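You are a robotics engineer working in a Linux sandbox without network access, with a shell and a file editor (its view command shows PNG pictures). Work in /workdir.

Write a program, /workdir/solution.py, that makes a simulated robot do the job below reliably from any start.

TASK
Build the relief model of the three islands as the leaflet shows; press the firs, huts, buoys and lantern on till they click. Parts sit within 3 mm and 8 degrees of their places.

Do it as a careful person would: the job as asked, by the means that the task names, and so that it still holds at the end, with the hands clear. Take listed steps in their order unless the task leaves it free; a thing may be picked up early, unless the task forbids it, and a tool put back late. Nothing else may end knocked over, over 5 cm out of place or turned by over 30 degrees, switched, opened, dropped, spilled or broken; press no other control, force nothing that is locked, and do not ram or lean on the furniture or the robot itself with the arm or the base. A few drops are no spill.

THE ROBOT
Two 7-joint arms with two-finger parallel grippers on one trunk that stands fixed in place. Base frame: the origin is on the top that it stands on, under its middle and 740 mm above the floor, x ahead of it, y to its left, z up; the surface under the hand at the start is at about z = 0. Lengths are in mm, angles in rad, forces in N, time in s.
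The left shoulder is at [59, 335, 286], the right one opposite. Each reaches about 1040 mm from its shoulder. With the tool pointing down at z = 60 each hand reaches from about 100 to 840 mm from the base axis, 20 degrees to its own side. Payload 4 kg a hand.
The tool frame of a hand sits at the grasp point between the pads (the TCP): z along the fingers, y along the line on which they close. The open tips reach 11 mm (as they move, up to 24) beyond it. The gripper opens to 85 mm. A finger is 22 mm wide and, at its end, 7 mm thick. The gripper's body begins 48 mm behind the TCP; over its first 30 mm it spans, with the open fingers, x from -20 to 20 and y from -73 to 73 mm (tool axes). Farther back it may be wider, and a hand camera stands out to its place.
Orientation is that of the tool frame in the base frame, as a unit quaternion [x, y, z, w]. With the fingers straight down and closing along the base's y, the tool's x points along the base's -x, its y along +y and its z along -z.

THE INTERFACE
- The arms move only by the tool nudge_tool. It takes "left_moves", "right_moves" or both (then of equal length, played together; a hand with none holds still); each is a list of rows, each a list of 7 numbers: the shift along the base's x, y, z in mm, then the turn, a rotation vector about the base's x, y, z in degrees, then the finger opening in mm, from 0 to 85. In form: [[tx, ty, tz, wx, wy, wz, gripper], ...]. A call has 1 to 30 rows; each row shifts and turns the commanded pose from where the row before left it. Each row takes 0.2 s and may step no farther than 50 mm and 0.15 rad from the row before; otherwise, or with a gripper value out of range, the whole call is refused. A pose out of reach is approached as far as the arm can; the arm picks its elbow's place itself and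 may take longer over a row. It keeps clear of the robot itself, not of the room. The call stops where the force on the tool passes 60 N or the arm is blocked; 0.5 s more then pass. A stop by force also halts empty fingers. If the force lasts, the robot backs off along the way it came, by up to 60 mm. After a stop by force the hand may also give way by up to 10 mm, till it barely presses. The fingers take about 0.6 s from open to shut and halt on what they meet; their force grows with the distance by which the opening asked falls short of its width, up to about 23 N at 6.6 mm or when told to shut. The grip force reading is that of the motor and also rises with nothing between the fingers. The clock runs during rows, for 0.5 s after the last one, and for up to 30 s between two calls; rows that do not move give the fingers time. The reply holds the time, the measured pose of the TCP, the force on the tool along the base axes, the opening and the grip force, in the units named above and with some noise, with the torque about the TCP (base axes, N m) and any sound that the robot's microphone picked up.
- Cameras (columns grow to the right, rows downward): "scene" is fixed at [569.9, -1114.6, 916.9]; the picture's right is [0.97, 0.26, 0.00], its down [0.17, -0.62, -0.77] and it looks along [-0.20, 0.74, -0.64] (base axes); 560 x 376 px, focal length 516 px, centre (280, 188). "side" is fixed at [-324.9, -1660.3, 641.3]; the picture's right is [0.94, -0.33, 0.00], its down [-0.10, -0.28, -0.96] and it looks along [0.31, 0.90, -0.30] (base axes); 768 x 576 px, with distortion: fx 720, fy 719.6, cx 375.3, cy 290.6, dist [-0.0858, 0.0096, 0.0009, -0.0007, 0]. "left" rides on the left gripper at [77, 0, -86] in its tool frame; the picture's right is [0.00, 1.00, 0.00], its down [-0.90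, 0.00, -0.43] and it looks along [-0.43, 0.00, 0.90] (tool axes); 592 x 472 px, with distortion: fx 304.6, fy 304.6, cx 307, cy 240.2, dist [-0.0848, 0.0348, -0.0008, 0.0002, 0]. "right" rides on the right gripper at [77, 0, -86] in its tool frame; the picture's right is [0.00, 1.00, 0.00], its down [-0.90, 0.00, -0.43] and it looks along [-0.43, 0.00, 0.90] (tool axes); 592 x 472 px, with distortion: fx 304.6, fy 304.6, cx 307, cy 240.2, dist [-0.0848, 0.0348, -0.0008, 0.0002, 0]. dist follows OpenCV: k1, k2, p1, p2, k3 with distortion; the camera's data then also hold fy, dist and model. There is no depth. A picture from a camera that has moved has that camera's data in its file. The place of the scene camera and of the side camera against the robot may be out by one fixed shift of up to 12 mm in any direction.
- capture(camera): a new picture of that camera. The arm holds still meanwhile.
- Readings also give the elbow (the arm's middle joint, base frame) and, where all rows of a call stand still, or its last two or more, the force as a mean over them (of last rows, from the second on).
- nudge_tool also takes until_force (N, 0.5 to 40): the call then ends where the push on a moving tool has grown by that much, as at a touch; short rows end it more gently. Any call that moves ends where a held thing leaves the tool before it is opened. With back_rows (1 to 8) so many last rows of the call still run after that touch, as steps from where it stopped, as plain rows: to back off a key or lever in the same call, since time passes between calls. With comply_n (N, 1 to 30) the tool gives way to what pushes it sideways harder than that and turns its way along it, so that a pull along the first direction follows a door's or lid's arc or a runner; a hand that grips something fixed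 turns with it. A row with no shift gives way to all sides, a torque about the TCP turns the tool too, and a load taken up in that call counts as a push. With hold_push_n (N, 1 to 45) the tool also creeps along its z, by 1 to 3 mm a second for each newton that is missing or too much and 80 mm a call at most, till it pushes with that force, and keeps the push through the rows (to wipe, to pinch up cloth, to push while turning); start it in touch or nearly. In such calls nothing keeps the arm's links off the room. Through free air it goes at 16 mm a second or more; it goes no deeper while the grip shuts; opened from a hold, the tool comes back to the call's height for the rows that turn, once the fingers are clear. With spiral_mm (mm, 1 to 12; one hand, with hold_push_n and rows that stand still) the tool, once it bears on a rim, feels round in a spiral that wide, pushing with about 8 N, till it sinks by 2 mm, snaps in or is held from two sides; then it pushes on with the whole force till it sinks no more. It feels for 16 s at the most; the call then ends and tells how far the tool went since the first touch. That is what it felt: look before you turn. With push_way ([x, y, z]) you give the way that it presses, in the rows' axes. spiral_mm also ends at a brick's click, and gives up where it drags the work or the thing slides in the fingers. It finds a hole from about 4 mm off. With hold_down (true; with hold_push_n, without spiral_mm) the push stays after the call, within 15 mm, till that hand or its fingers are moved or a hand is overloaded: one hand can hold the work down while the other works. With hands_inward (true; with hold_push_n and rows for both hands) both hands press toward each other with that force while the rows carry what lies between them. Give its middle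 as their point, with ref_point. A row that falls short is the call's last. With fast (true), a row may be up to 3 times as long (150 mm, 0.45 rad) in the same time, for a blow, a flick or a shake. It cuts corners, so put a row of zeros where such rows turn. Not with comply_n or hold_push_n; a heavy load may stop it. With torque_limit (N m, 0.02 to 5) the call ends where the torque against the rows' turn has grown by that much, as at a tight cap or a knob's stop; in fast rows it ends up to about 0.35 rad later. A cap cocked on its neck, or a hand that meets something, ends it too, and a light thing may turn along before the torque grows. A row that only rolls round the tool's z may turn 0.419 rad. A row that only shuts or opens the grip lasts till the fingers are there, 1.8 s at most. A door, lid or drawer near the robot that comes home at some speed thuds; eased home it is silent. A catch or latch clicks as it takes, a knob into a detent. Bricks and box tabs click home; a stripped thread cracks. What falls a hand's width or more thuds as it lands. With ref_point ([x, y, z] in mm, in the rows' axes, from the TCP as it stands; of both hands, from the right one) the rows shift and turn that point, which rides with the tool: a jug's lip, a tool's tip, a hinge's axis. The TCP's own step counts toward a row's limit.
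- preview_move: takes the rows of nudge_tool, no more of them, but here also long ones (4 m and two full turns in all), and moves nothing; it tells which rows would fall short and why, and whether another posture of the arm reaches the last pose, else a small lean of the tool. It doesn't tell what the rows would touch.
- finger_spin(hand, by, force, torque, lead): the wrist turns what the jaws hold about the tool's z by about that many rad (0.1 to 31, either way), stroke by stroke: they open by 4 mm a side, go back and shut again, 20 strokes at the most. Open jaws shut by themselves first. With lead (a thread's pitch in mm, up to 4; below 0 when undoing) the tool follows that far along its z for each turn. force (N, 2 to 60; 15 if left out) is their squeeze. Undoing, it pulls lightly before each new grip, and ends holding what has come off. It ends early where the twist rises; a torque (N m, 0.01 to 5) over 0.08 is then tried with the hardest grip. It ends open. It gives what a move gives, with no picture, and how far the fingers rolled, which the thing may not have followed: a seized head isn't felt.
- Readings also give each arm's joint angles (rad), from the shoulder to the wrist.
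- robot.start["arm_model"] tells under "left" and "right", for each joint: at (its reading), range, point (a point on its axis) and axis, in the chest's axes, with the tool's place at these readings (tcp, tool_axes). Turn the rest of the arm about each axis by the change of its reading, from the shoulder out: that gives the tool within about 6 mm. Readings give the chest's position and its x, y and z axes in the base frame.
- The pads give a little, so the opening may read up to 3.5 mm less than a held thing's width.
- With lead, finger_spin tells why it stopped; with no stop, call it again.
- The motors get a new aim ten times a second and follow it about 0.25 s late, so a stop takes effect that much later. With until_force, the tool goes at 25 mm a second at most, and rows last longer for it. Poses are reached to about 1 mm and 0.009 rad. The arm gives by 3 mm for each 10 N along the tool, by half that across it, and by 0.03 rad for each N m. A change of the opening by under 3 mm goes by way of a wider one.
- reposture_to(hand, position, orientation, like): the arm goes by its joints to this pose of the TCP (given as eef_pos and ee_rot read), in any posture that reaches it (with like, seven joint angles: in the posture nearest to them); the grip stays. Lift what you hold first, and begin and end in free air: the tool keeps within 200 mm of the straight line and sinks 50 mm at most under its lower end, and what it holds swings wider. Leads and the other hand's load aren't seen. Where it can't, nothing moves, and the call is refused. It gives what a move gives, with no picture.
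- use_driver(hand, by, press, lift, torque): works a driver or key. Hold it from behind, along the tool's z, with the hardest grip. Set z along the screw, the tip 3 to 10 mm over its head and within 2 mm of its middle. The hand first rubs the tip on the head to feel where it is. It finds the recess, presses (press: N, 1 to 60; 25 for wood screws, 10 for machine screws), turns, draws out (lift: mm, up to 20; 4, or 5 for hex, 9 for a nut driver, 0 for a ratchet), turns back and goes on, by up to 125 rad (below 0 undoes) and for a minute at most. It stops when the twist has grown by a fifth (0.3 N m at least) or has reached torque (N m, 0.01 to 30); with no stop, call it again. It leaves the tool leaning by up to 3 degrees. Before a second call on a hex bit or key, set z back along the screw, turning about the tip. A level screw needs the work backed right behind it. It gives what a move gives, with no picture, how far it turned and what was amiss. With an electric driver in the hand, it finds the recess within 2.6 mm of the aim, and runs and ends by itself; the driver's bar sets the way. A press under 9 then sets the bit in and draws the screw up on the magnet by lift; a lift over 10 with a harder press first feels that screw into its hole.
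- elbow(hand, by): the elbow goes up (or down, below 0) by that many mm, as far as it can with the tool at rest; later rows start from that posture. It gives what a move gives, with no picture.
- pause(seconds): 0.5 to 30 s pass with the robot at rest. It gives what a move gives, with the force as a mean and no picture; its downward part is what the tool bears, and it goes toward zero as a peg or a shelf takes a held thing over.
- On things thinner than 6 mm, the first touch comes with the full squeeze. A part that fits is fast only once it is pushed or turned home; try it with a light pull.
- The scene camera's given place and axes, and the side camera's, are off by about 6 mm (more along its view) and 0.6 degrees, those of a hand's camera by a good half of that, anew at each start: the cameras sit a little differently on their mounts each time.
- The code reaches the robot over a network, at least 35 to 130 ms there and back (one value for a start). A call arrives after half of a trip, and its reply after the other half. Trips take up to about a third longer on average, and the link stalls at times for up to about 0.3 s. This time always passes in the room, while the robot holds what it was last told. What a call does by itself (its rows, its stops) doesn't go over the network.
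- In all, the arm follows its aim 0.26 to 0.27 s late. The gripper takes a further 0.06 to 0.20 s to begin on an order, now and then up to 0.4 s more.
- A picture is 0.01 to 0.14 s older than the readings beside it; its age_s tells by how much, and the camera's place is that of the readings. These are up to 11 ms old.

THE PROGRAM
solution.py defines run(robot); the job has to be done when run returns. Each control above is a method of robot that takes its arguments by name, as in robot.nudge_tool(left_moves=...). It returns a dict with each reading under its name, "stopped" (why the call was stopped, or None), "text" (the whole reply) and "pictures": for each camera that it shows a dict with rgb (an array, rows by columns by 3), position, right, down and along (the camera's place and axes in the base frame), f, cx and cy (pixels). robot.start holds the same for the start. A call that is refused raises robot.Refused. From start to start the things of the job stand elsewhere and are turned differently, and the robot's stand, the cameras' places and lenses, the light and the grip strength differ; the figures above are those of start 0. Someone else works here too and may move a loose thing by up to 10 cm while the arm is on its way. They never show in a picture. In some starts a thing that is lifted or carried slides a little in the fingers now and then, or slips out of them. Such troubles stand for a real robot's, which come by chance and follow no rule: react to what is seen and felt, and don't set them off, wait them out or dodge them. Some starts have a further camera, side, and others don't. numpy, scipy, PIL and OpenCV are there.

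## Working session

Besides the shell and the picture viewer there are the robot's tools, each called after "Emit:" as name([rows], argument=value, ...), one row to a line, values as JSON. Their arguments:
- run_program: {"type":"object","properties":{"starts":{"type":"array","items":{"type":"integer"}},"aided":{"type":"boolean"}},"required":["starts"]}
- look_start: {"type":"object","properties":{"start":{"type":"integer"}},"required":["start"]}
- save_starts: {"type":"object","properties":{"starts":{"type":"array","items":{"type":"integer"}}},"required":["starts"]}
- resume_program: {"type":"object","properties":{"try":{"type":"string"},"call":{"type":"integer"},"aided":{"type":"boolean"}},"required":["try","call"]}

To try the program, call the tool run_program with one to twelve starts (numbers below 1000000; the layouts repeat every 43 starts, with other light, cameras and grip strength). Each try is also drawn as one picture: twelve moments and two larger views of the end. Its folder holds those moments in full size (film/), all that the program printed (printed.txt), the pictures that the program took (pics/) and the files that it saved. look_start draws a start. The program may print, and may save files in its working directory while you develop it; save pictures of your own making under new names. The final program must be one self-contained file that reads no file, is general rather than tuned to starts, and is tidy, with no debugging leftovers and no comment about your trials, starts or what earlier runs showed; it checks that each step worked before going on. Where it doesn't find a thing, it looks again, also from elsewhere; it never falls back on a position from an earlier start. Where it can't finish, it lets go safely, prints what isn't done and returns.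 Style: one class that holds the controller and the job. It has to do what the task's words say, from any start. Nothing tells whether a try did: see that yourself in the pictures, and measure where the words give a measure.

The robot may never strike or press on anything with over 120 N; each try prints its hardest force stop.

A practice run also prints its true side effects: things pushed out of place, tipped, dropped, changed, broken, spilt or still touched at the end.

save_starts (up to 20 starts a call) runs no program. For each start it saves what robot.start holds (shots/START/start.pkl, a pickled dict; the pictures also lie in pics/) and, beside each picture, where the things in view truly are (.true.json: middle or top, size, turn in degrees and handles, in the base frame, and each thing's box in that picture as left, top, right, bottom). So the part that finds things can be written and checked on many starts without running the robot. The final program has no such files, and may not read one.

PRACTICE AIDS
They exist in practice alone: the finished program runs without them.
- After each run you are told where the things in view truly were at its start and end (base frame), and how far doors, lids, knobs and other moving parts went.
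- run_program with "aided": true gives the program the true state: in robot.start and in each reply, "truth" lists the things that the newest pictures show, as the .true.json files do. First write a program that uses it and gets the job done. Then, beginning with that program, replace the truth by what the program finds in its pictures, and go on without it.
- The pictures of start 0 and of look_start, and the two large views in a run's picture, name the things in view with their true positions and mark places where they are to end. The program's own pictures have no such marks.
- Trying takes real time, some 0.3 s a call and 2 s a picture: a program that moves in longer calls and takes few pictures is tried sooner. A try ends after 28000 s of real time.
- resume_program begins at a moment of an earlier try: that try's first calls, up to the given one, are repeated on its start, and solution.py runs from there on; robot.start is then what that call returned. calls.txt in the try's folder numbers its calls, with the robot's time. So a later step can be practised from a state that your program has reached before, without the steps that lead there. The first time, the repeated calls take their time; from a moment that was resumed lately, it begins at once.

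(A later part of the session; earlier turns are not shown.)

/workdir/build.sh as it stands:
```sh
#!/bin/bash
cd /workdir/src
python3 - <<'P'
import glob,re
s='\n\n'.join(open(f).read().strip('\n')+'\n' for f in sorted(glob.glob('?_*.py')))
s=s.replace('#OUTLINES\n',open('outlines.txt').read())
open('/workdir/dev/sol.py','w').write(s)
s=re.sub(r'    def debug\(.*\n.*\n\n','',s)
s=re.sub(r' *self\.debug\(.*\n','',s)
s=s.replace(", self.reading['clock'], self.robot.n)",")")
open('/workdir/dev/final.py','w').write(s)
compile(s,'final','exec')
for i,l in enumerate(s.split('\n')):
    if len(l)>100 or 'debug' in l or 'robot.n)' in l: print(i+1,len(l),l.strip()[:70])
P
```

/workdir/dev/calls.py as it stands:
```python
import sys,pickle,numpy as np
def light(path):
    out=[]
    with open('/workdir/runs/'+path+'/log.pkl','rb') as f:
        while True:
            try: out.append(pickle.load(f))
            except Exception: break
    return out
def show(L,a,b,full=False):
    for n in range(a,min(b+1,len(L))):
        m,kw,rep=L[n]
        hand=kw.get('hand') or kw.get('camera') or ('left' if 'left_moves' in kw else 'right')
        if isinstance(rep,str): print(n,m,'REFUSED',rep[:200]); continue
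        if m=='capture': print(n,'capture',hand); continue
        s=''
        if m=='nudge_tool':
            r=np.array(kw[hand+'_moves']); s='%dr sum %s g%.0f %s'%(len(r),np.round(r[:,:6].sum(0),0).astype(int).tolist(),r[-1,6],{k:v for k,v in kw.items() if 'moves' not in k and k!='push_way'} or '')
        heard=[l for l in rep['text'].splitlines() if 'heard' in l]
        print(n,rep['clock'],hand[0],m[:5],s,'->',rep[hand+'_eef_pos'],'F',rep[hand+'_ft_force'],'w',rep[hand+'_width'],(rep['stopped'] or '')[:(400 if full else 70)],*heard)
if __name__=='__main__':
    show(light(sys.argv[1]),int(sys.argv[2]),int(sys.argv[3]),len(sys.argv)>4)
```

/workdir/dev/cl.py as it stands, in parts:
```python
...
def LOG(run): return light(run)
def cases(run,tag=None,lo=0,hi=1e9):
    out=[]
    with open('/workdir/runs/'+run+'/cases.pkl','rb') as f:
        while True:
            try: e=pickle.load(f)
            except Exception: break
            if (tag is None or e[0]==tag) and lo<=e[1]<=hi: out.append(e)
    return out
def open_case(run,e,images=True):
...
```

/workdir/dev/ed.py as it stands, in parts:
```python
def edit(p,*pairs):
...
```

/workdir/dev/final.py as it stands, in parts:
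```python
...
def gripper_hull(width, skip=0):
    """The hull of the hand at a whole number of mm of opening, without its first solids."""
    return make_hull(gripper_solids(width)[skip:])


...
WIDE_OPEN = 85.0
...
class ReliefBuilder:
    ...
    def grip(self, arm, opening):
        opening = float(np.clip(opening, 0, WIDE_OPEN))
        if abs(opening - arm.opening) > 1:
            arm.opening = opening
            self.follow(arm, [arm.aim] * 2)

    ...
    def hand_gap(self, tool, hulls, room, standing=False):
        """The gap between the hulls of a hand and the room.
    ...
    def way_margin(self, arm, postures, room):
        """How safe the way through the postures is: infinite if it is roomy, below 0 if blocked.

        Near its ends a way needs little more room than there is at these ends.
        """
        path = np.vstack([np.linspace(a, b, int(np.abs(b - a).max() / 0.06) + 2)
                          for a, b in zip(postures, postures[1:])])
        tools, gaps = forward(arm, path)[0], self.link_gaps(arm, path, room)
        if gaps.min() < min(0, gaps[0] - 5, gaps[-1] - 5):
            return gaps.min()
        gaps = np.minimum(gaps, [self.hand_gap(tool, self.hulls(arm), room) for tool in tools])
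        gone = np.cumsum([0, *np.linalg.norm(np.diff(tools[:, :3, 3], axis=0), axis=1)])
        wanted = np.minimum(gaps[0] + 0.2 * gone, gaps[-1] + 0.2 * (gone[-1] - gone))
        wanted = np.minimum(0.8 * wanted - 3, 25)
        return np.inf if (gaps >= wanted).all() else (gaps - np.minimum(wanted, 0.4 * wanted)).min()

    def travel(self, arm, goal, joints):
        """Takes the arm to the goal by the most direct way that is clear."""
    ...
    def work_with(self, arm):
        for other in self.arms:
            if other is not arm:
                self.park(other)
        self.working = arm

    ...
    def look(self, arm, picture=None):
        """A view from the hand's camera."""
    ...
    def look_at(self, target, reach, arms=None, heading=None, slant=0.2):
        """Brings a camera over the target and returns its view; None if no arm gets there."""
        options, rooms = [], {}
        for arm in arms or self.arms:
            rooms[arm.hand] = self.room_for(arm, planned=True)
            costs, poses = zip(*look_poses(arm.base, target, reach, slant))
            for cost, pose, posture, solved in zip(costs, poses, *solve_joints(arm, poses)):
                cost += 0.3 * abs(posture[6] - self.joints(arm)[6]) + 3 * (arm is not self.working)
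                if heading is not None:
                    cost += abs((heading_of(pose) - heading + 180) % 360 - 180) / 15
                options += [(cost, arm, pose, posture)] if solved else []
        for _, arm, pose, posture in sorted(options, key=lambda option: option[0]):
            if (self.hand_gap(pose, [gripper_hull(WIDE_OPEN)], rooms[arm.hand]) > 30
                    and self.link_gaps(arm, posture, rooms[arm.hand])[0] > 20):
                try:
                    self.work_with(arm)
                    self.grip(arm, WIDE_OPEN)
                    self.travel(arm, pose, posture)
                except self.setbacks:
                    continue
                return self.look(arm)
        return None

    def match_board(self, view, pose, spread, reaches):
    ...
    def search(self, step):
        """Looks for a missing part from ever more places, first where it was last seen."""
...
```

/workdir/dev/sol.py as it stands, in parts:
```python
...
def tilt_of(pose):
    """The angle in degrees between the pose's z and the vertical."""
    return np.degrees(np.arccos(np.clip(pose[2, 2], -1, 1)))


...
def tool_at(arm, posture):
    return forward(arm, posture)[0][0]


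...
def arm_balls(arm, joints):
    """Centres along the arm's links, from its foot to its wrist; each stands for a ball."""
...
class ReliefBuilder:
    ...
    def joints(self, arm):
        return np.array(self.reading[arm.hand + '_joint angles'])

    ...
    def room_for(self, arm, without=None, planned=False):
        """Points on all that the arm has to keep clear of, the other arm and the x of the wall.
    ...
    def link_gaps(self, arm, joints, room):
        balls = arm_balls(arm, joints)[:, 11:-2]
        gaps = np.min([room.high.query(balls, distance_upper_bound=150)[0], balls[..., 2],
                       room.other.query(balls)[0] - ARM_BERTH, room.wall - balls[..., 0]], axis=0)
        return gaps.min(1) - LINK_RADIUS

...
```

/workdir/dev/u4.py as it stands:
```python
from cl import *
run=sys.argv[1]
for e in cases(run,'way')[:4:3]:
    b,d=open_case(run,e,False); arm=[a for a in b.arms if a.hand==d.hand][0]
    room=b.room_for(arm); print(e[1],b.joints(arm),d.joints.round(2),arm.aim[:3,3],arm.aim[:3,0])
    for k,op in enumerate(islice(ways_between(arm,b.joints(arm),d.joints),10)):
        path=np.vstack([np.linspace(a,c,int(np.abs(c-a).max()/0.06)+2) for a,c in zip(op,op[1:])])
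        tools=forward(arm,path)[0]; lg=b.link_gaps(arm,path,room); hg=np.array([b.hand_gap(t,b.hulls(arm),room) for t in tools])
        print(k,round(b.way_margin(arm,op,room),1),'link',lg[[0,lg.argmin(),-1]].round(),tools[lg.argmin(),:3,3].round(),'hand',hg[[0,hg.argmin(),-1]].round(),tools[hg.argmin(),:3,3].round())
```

```bash
cd /workdir/runs; s(){ awk "/STEP $2/{f=1;print;next} /STEP/{f=0} f" $1/trace.txt | cut -c1-130 | sed 's/np\.//g; s/False_/F/g; s/True_/T/g' | head -$3; echo; }; s 037_start5039 "tower" 22; s 037_start5044 "long forest" 24; cd ../dev; python3 calls.py 037_start5039 270 290 | cut -c1-150; python3 - <<'E'
import re
L=[l.split() for l in open('/workdir/runs/037_start5039/calls.txt')]
print([(b[0],round(float(b[1])-float(a[1]))) for a,b in zip(L,L[1:]) if b[0].isdigit() and a[0].isdigit() and float(b[1])-float(a[1])>12])
E
```

```text
    STEP tower 540.10 238
    confirm 0.96 1.00 [-0.2 -0.1 -0. ] 0.77
    plan right seat 5.14 [-6.   0.  28.3] 30.00 30.00 [  26.8 -435.    22.2] 0.95
    pick [-0.1 -0.3 -0.1] -1.90
    INJECT [ 320.2 -426.    84.2]
Setback: the tower left the fingers. 582.8 253
    examine [ 285.4 -413.2   18. ] 0.86 1.00 [ 283.2 -413.4   10.8] 94.62
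    confirm 0.92 1.00 [ 0.5  0.1 -0. ] 1.00
    plan right relay 7.36 [-14.   12.2  23.9] 10.00 94.55 [ 283.7 -413.3   10.8] 1.00
    pick [-0.   0.1  0.2] -0.30
    put down 5.08 [ 374.3 -680.3    4.7] 20.00 74.37
Setback: the right arm has no clear way. 666.5 280
Setback: the right arm has no clear way. 670.3 281
Setback: the right arm has no clear way. 707.6 284
Setback: the right arm has no clear way. 711.5 285
Setback: the right arm has no clear way. 715.6 286
    confirm 0.87 1.00 [-0.9  0.2 -0. ] 0.50
    plan right seat 13.02 [ 0.  0. 26.] 0.00 0.00 [ 373.4 -680.1   22.2] 0.95
    pick [ 0.  -0.3 -0.2] -1.00
Setback: the tower left the fingers. 784.6 295
    confirm 0.88 1.00 [ 0.3 -0.4 -0. ] 0.75
    plan right seat 0.28 [ 0.  0. 26.] 0.00 0.00 [ 402.6 -488.6   22.2] 0.95

    STEP long forest 473.20 191
    confirm 0.84 1.00 [-0.6 -0.1 -0. ] 0.78
    plan left seat 1.47 [ 0.8  0.6 24.8] 0.00 0.00 [539.5 196.2   5.5] 0.95
    pick [ 0.4 -0.2 -0. ] -1.12
    INJECT [347.5 -53.1 117.8]
Setback: the long forest left the fingers. 498.8 202
    board 0.84 0.28 [ 0.  -0.7] -0.01
    examine [406.9 -30.4  18. ] 0.73 1.00 [406.7 -27.1  16. ] 135.73
    confirm 0.81 0.89 [-0.2  0.7 -0. ] 1.00
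    plan right relay 23.60 [ 52.    8.1 -15.7] 35.00 158.17 [406.5 -26.4  16. ] 1.00
    pick [ 0.3 -0.4 -0.3] -24.77
Setback: the fingers did not close on the long forest. 576.9 224
    examine [423.1  -8.   18. ] 0.75 1.00 [424.5  -3.8   5.3] 174.79
    confirm 0.73 1.00 [ 0.3  0.2 -0. ] 1.00
    plan right relay 16.19 [-39.1  -3.7 -17.2] 30.00 148.91 [424.8  -3.5   5.3] 1.00
    pick [0.9 1.7 3.1] -33.69
Setback: the fingers did not close on the long forest. 620.4 242
    examine [420.9 -11.1  18. ] 0.72 1.00 [419.1 -16.8   5.3] 176.01
    confirm 0.74 1.00 [ 0.4 -0.  -0. ] 1.00
    plan left relay 28.78 [-35.3  -9.3 -16.5] 15.00 162.89 [419.5 -16.9   5.3] 1.00
    pick [3.5 0.  7.9] -38.81
Setback: the fingers did not close on the long forest. 685.8 266
    board 0.95 0.29 [-0.2  0.5] 0.09
    examine [423.2 -21.1  18. ] 0.74 1.00 [418.9 -22.8   4.9] 175.69

270 637.4 r nudge 2r sum [0, 0, 0, 0, 0, 0] g0  -> [284.2, -408.7, 29.1] F [1.2, -1.2, 1.9] w 23.1 
271 639.8 r nudge 9r sum [0, 0, 12, 0, 0, 0] g0 {'until_force': 10} -> [283.8, -408.5, 40.2] F [0.0, -0.2, 0.6] w 23.1 
272 647.5 r nudge 30r sum [-110, -242, 9, -64, -3, -122] g0  -> [173.7, -651.1, 49.6] F [0.9, -0.5, -0.8] w 23.1 
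273 654.1 r nudge 30r sum [209, -26, 6, -121, -20, -83] g0  -> [383.0, -677.0, 55.7] F [-0.3, -0.3, -0.1] w 23.1 
274 655.0 r nudge 1r sum [0, 0, 0, 0, 0, 0] g0  -> [383.0, -676.8, 55.5] F [-0.1, 0.1, -0.1] w 23.1 
275 657.9 r nudge 11r sum [0, 0, -25, 0, 0, 0] g0 {'until_force': 3} -> [383.1, -677.2, 32.4] F [-0.6, -0.7, 0.1] w 22.6 stopped in row 11 (right hand
276 658.7 r nudge 1r sum [0, 0, 1, 0, 0, 0] g0  -> [383.0, -676.9, 33.1] F [0.8, 0.5, 0.2] w 22.6 
277 660.1 r nudge 2r sum [0, 0, 0, 0, 0, 0] g39  -> [383.0, -676.9, 33.1] F [-0.9, 0.4, -0.3] w 38.8 
278 663.0 r nudge 11r sum [14, 5, 70, 0, 0, 0] g39  -> [396.7, -672.5, 103.5] F [-0.2, 0.6, -0.5] w 38.8 
279 665.4 r nudge 9r sum [0, 0, 14, 0, 0, 0] g39 {'until_force': 10} -> [397.2, -672.8, 117.3] F [-0.3, -0.2, -0.4] w 38.8 
280 666.5 r nudge 2r sum [0, 0, 0, 0, 0, 0] g42  -> [397.2, -672.8, 117.2] F [-0.3, -0.7, -1.1] w 42.6 
281 670.3 r nudge 9r sum [0, 0, 10, 0, 0, 0] g42 {'until_force': 10} -> [397.2, -672.4, 126.8] F [-0.1, -0.4, -0.1] w 42.6 
282 674.3 r nudge 9r sum [0, 0, 10, 0, 0, 0] g42 {'until_force': 10} -> [397.1, -672.3, 137.2] F [0.0, 1.0, -0.4] w 42.6 
283 676.1 r nudge 2r sum [0, 0, 0, 0, 0, 0] g85  -> [397.1, -672.3, 137.1] F [-0.6, 1.4, 0.1] w 84.9 
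284 707.6 r nudge 2r sum [0, 0, 0, 0, 0, 0] g42  -> [397.1, -672.3, 137.1] F [-0.4, -0.9, 0.7] w 42.2 
285 711.5 r nudge 9r sum [0, 0, 10, 0, 0, 0] g42 {'until_force': 10} -> [397.4, -672.4, 147.1] F [-0.8, -1.6, -0.5] w 42.2 
286 715.6 r nudge 9r sum [0, 0, 10, 0, 0, 0] g42 {'until_force': 10} -> [397.2, -672.1, 157.1] F [-0.3, -0.1, -0.1] w 42.2 
287 739.5 r nudge 9r sum [0, 0, 10, 0, 0, 0] g42 {'until_force': 10} -> [396.6, -672.3, 167.3] F [0.5, 0.5, 0.0] w 42.5 
288 765.9 r repos  -> [361.7, -637.4, 160.0] F [-0.6, 0.0, -0.2] w 42.3 
289 771.1 r repos  -> [373.9, -679.8, 101.0] F [-0.3, -0.4, 0.3] w 42.3 
290 capture right
[('3', 16), ('5', 15), ('218', 13), ('261', 13), ('284', 32), ('287', 24), ('288', 26)]
```

```bash
cd /workdir/dev; sed -i 's/\[:4:3\]/[:1]/' u4.py; python3 u4.py 037_start5039; python3 - <<'E'
from cl import *
run='037_start5039'
e=cases(run,'way')[0]; b,d=open_case(run,e,False); arm=b.arms[0]; room=b.room_for(arm)
print(arm.aim[:3,:3].T.round(2),room.wall)
balls=arm_balls(arm,b.joints(arm))[0,11:-2]; dd,ii=room.high.query(balls)
for p,g,i in zip(balls[-8:],dd[-8:],ii[-8:]): print(p.round(),round(g),room.high.data[i].round())
E
```

```text
280 [ 0.02  1.7   1.6   0.89 -0.42  1.9  -1.72] [-0.84  0.62 -0.    1.72  0.    0.8  -1.74] [ 397.37 -672.23  117.78] [-0.24 -0.1   0.96]
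0 -34.2 link [-28. -34.  70.] [ 304. -733.   75.] hand [ 34. -21.  34.] [ 304. -733.   75.]
1 -10.3 link [-28. -28.  70.] [ 397. -673.  117.] hand [34. -8. 34.] [ 321. -707.   92.]
2 -2.6 link [-28. -28.  70.] [ 397. -673.  117.] hand [34.  3. 34.] [ 342. -690.  114.]
3 -2.6 link [-28. -28.  70.] [ 397. -673.  117.] hand [34. 10. 34.] [ 336. -683.   98.]
4 -2.6 link [-28. -28.  70.] [ 397. -673.  117.] hand [34. 23. 34.] [ 401. -639.  137.]
5 -2.6 link [-28. -28.  70.] [ 397. -673.  117.] hand [34. 24. 34.] [ 402. -637.  137.]
6 -20.2 link [-28. -28.  70.] [ 397. -673.  117.] hand [ 34. -11.  34.] [ 308. -731.  129.]
7 -2.6 link [-28. -28.  70.] [ 397. -673.  117.] hand [34. 28. 34.] [ 393. -667.  179.]
8 -2.6 link [-28. -28.  70.] [ 397. -673.  117.] hand [34.  3. 34.] [ 327. -726.  206.]
9 -2.6 link [-28. -28.  70.] [ 397. -673.  117.] hand [34. 22. 34.] [ 397. -673.  247.]
[[-0.24 -0.1   0.96]
 [-0.34  0.94  0.01]
 [-0.91 -0.32 -0.26]] 745.0
[ 563. -437.  214.] 71 [ 630. -435.  191.]
[ 592. -471.  211.] 43 [ 630. -470.  191.]
[ 621. -505.  207.] 22 [ 640. -495.  210.]
[ 650. -540.  203.] 45 [ 650. -495.  210.]
[ 678. -574.  200.] 76 [ 695. -500.  210.]
[ 642. -587.  189.] 94 [ 640. -495.  210.]
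[ 606. -599.  178.] 113 [ 630. -490.  191.]
[ 570. -612.  168.] 130 [ 565. -735.  210.]
```

```bash
cd /workdir/dev; cat > u5.py <<'E'
from cl import *
import glob
np.set_printoptions(precision=1,suppress=True)
runs=sorted(p.split('/')[-2] for p in glob.glob('../runs/*/cases.pkl') if p.split('/')[-2][:3] in('029','035','036','037'))[int(sys.argv[1])::2]
for run in runs:
    try: L=LOG(run); C=cases(run)
    except Exception: continue
    for n,(m,kw,r) in enumerate(L):
        if m!='nudge_tool' or isinstance(r,str): continue
        h='left' if 'left_moves' in kw else 'right'
        if len(kw[h+'_moves'])<8 or 'until_force' in kw or kw[h+'_moves'][0][6]>0: continue
        q=np.array(r[h+'_joint angles'])
        if abs(q[2])>.45:
            b,d=open_case(run,[e for e in C if e[1]<=n][-1],False); arm=[a for a in b.arms if a.hand==h][0]
            print(run[4:],n,h[0],q,'gap',b.link_gaps(arm,q,b.room_for(arm)).round(),'tilt',round(180-tilt_of(tool_at(arm,q))),flush=True)
E
(timeout 500 python3 u5.py 0 > a.txt 2>&1 &); timeout 500 python3 u5.py 1 > b.txt 2>&1; sleep 8; cat a.txt b.txt | wc -l; cat a.txt b.txt | sed 's/  */ /g' | head -50
```

```text
475
start223 413 r [-0.6 0.2 -0.5 2.3 0.1 0.7 -1.1] gap [89.] tilt 2
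start223 414 r [-0.6 0.2 -0.7 2.3 0.2 0.7 -0.8] gap [89.] tilt 0
start223 431 r [-0.8 0.6 -0.7 2.3 1. 0.5 0.3] gap [70.] tilt 1
start223 432 r [-1. 0.7 -1.5 2.3 0.8 1. 1.6] gap [70.] tilt 0
start223 452 r [ 0.9 0.8 0.6 1.7 -0.6 0.8 0.7] gap [66.] tilt 0
start223 453 r [ 1.3 0.7 1.3 2.1 -0.9 1. -1. ] gap [67.] tilt 0
start223 496 r [-0. 0.5 -0.8 2.2 0.8 1.2 0.3] gap [76.] tilt 30
start223 530 r [ 0.3 0.5 -0.5 2.1 0.9 0.8 0.6] gap [73.] tilt 22
start223 532 r [ 0.2 0.4 -0.5 2.3 1.2 0.6 0.8] gap [77.] tilt 22
start223 566 r [ 0.2 0.6 0.5 1.9 -0.4 0.7 0.1] gap [70.] tilt 1
start223 567 r [ 1.2 0.6 1. 2.1 -0.7 0.9 -1.7] gap [71.] tilt 0
start223 627 l [ 1.4 1.2 0.5 0.6 -0.5 1.4 -1.9] gap [59.] tilt 0
start223 705 r [ 1. 0.8 0.9 2. -0.3 0.7 -1.5] gap [67.] tilt 21
start225 31 r [ 0.3 0.4 0.5 2.1 -0.3 0.7 -0.9] gap [77.] tilt 0
start225 111 r [-0.9 1.2 0.5 1.1 -0.3 1.7 0.3] gap [70.] tilt 45
start225 209 r [-0.7 0.7 -0.5 1.9 0.4 0.7 -1.4] gap [70.] tilt 4
start225 210 r [-1. 0.4 -0.9 2.1 0.4 0.9 -0.6] gap [78.] tilt 7
start225 232 r [-1.7 1.5 -1.1 1.8 0.3 -0.1 1.3] gap [77.] tilt 65
start225 268 r [ 0.8 0.7 0.6 1.9 -0.6 0.7 0.2] gap [68.] tilt 0
start225 269 r [ 1. 0.5 1.2 2.2 -0.7 0.8 -0.8] gap [73.] tilt 0
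start225 289 r [-0.2 0.6 -0.7 2. 0.5 0.7 0.6] gap [72.] tilt 0
start225 308 r [-0.9 0.2 -0.6 2.2 0.2 0.7 1.4] gap [88.] tilt 0
start225 368 r [-2.4 1.7 -1. 2.4 -0.1 -0.1 2.1] gap [68.] tilt 69
start225 399 r [-0.2 0.4 -0.5 2.2 0.3 0.7 2.1] gap [81.] tilt 0
start225 401 r [-0.3 0.4 -0.6 2.2 0.4 0.7 2.5] gap [79.] tilt 1
start225 421 r [ 0.4 0.4 0.6 2.3 -0.7 0.7 -1. ] gap [82.] tilt 15
start225 1293 r [-1.8 1.3 -0.8 2.5 0.4 -0.6 1.2] gap [76.] tilt 60
start225 1387 l [ 0.9 1.2 -0.5 0.6 0.3 1.1 0.4] gap [72.] tilt 20
start227 1744 r [-0.8 1.2 0.8 0.5 -0.4 2. -2.5] gap [72.] tilt 30
start227 1846 r [-1.4 0.8 -0.6 1.3 0.4 1.2 2.1] gap [67.] tilt 0
start227 1930 r [-0.5 0.6 0.5 1.7 -0.4 0.9 -1. ] gap [70.] tilt 0
start229 135 r [ 1.5 0.4 0.8 2.2 -0.1 0.6 -1. ] gap [81.] tilt 14
start229 155 r [ 0.2 0.7 -0.6 1.7 0.5 0.9 -0.4] gap [68.] tilt 0
start229 209 l [ 1.2 0.6 0.5 1.7 -0.4 0.9 -1.8] gap [70.] tilt 0
start229 270 r [-0.2 0.3 -0.8 2.2 0.3 0.7 1.7] gap [86.] tilt 0
start229 347 r [ 1.2 1.1 0.7 1.1 -0.6 1.2 -0.3] gap [68.] tilt 0
start229 348 r [ 1.5 0.8 1.2 1.9 -0.8 1.1 -1.4] gap [67.] tilt 0
start229 367 r [-0.4 0.4 -1.1 2.2 0.5 0.8 0.2] gap [78.] tilt 0
start229 431 l [ 0.8 0.6 -0.5 2.1 0.6 0.5 -1.1] gap [71.] tilt 1
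start229 432 l [ 0.4 0.9 -1. 1.5 0.8 1.2 0.6] gap [66.] tilt 0
start229 453 r [ 1.2 0.6 0.6 1.9 -0.4 0.8 -2.3] gap [72.] tilt 0
start229 507 r [ 0.1 0.4 -0.5 2.4 0.5 0.5 -0.3] gap [79.] tilt 7
start229 583 r [ 1.1 0.8 0.6 1.8 -0.1 0.8 1.4] gap [67.] tilt 18
start229 651 l [ 0.6 1.1 -0.5 2.3 0.9 -0.7 0.5] gap [55.] tilt 59
start229 669 l [ 1.5 0.8 0.5 1.6 -0.5 0.9 0.6] gap [67.] tilt 0
start231 103 l [ 1.4 0.5 0.5 2. -0.4 0.7 -1.6] gap [73.] tilt 0
start231 204 l [ 1. 0.5 0.5 1.9 -0.3 0.8 -2.1] gap [74.] tilt 0
start231 316 l [-0.1 0.6 -0.9 2.2 0.7 0.7 0.1] gap [71.] tilt 0
start231 385 l [ 0.3 0.6 -0.8 2.1 0.7 0.7 -0.7] gap [72.] tilt 0
start233 122 r [-1.4 0.8 -0.5 1.6 0.5 0.6 -0.3] gap [66.] tilt 11
```

```bash
cd /workdir; cmp solution.py dev/final.py && echo "solution.py is the self-contained build"; cd dev; cat a.txt b.txt | sed 's/  */ /g' | python3 -c "
import sys,re
R=[(float(re.search(r'gap \[(.*?)\]',l).group(1)),l.strip()) for l in sys.stdin if 'gap' in l]
print(len(R)); print(*[l for g,l in sorted(R)[:8]],sep='\n')"
```

```text
solution.py is the self-contained build
475
start5039 273 r [ 0. 1.8 1.6 0.9 -0.5 1.9 -1.8] gap [-26.] tilt 75
start5044 287 l [ 1.7 1.4 1.3 2.4 1. -0.3 0.5] gap [14.] tilt 59
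start226 109 r [ 1.9 0.8 0.9 1.7 -0.2 1.3 -2.3] gap [21.] tilt 30
start5025 363 l [-0.4 1.7 -1.3 2.4 -0.2 -1.3 2.3] gap [38.] tilt 58
start5042 564 l [ 1.2 0.9 -0.5 1.6 0.8 1.3 0.4] gap [45.] tilt 31
start5031 80 l [ 1.8 0.8 0.9 1.5 -0.6 0.9 -0.3] gap [48.] tilt 15
start5012 87 l [ 1. 0.8 -0.6 1.3 0.7 1.1 1.8] gap [49.] tilt 15
start226 412 l [ 1.2 0.8 -0.5 1.7 0.8 1.3 0.4] gap [50.] tilt 30
```

```bash
cd /workdir/dev; python3 - <<'E'
from ed import edit
edit('g_builder.py',
("wanted = np.minimum(0.8 * wanted - 3, 25)","wanted = np.minimum(wanted - 0.2 * np.abs(wanted) - 3, 25)"),
("""        for _, arm, pose, posture in sorted(options, key=lambda option: option[0]):
            if (self.hand_gap(pose, [gripper_hull(WIDE_OPEN)], rooms[arm.hand]) > 30
                    and self.link_gaps(arm, posture, rooms[arm.hand])[0] > 20):
                try:
                    self.work_with(arm)
                    self.grip(arm, WIDE_OPEN)
                    self.travel(arm, pose, posture)
                except self.setbacks:
                    continue
                return self.look(arm)
        return None
""","""        options.sort(key=lambda option: option[0])
        roomy = ((arm, pose, posture) for _, arm, pose, posture in options
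                 if self.hand_gap(pose, [gripper_hull(WIDE_OPEN)], rooms[arm.hand]) > 30
                 and self.link_gaps(arm, posture, rooms[arm.hand])[0] > 20)
        for arm, pose, posture in islice(roomy, 10):
            try:
                self.work_with(arm)
                self.grip(arm, WIDE_OPEN)
                self.travel(arm, pose, posture)
            except self.setbacks:
                continue
            return self.look(arm)
        return None
"""))
E
cd ..; ./build.sh; cd dev; python3 u4.py 037_start5039 | cut -c1-60; python3 -m pyflakes final.py 2>&1 | head; cd ..; cp dev/final.py solution.py; diff dev/final_031.py solution.py | grep '^>' | cut -c1-110; grep -n -i -E "open\(|import os|pickle|start [0-9]|trial|debug" solution.py; wc -l solution.py
```

```text
280 [ 0.02  1.7   1.6   0.89 -0.42  1.9  -1.72] [-0.84  0.62
0 -34.2 link [-28. -34.  70.] [ 304. -733.   75.] hand [ 34.
1 -5.8 link [-28. -28.  70.] [ 397. -673.  117.] hand [34. -
2 inf link [-28. -28.  70.] [ 397. -673.  117.] hand [34.  3
3 inf link [-28. -28.  70.] [ 397. -673.  117.] hand [34. 10
4 inf link [-28. -28.  70.] [ 397. -673.  117.] hand [34. 23
5 inf link [-28. -28.  70.] [ 397. -673.  117.] hand [34. 24
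6 -20.2 link [-28. -28.  70.] [ 397. -673.  117.] hand [ 34.
7 inf link [-28. -28.  70.] [ 397. -673.  117.] hand [34. 28
8 -1.5 link [-28. -28.  70.] [ 397. -673.  117.] hand [34.  
9 inf link [-28. -28.  70.] [ 397. -673.  117.] hand [34. 22
python3.13: No module named pyflakes
>     x, spread = np.zeros(9), np.array([20, 20, 5, 4, 4, 4, 0.25, 0.25, 0.25])
> def loose_grasps(shape, pose, astray):
>     """The ways to hold a part that lies anyhow, in order of how well they can set it upright.
> 
>     A layer is taken lengthwise only from end to end, as the pads would else squeeze it away.
>     """
>         if skew > (14 if shape.turned else 32 if astray else 16):
>         lengthwise = shape.kind in OUTLINES and across.argmax() == 0
>         least = 0.95 * (shape.high[0] - shape.low[0]) if lengthwise else 0
>             hulls = [gripper_hull(round(width + spare)) for spare in (0, 9)]
>             if width > least and lowest_point(hulls, tool) > 1.5:
>         arm.gains = []
>         wanted = np.minimum(wanted - 0.2 * np.abs(wanted) - 3, 25)
>         view.tool = frame(self.tool(arm)[:3, 3], turn=(view.pose @ inverse(CAMERA_IN_TOOL))[:3, :3])
>         options.sort(key=lambda option: option[0])
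>         roomy = ((arm, pose, posture) for _, arm, pose, posture in options
>                  if self.hand_gap(pose, [gripper_hull(WIDE_OPEN)], rooms[arm.hand]) > 30
>                  and self.link_gaps(arm, posture, rooms[arm.hand])[0] > 20)
>         for arm, pose, posture in islice(roomy, 10):
>             try:
>                 self.work_with(arm)
>                 self.grip(arm, WIDE_OPEN)
>                 self.travel(arm, pose, posture)
>             except self.setbacks:
>                 continue
>             return self.look(arm)
>         grasps = loose_grasps(part.shape, part.pose, part.astray)
>         return cheapest(plan, self.plan(part, grasps, release))
>         around = self.room_for(self.working, part)
>         things = cKDTree(around.by_y.T)
>         for way, length in product(ring(circle(1), 0), (20, 35, 50, 80)):
>             pose, middle = shifted(part.pose, length * way), part.middle + length * way
>             if at_cell(self.bare.view(np.uint8), middle) and max(passed) < now + 1:
>                 costs.append(passed[-1] + length / 50 + max(middle[0] + 105 - around.wall, 0) / 12)
>         return self.plan(part, touches(part.shape, part.pose), slide)
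>         if any(distance(part.pose, plan.part.pose) < 8 for part in self.parts):
>             raise RuntimeError(f'the {plan.part.kind} did not slide')
1905:            room, trials = self.room_for(arm, part, planned=True), 0
1915:                trials += bool(put)
1916:                if trials == 8:
2351 solution.py
```

```bash
cd /workdir; cmp solution.py dev/final.py && echo same; wc -l solution.py; ls runs | tail -3; grep -n "open(\|np.load\|imread\|imwrite\|pickle" solution.py | head
```

```text
same
2351 solution.py
037_start5044
037_start5045
037_start5046
```

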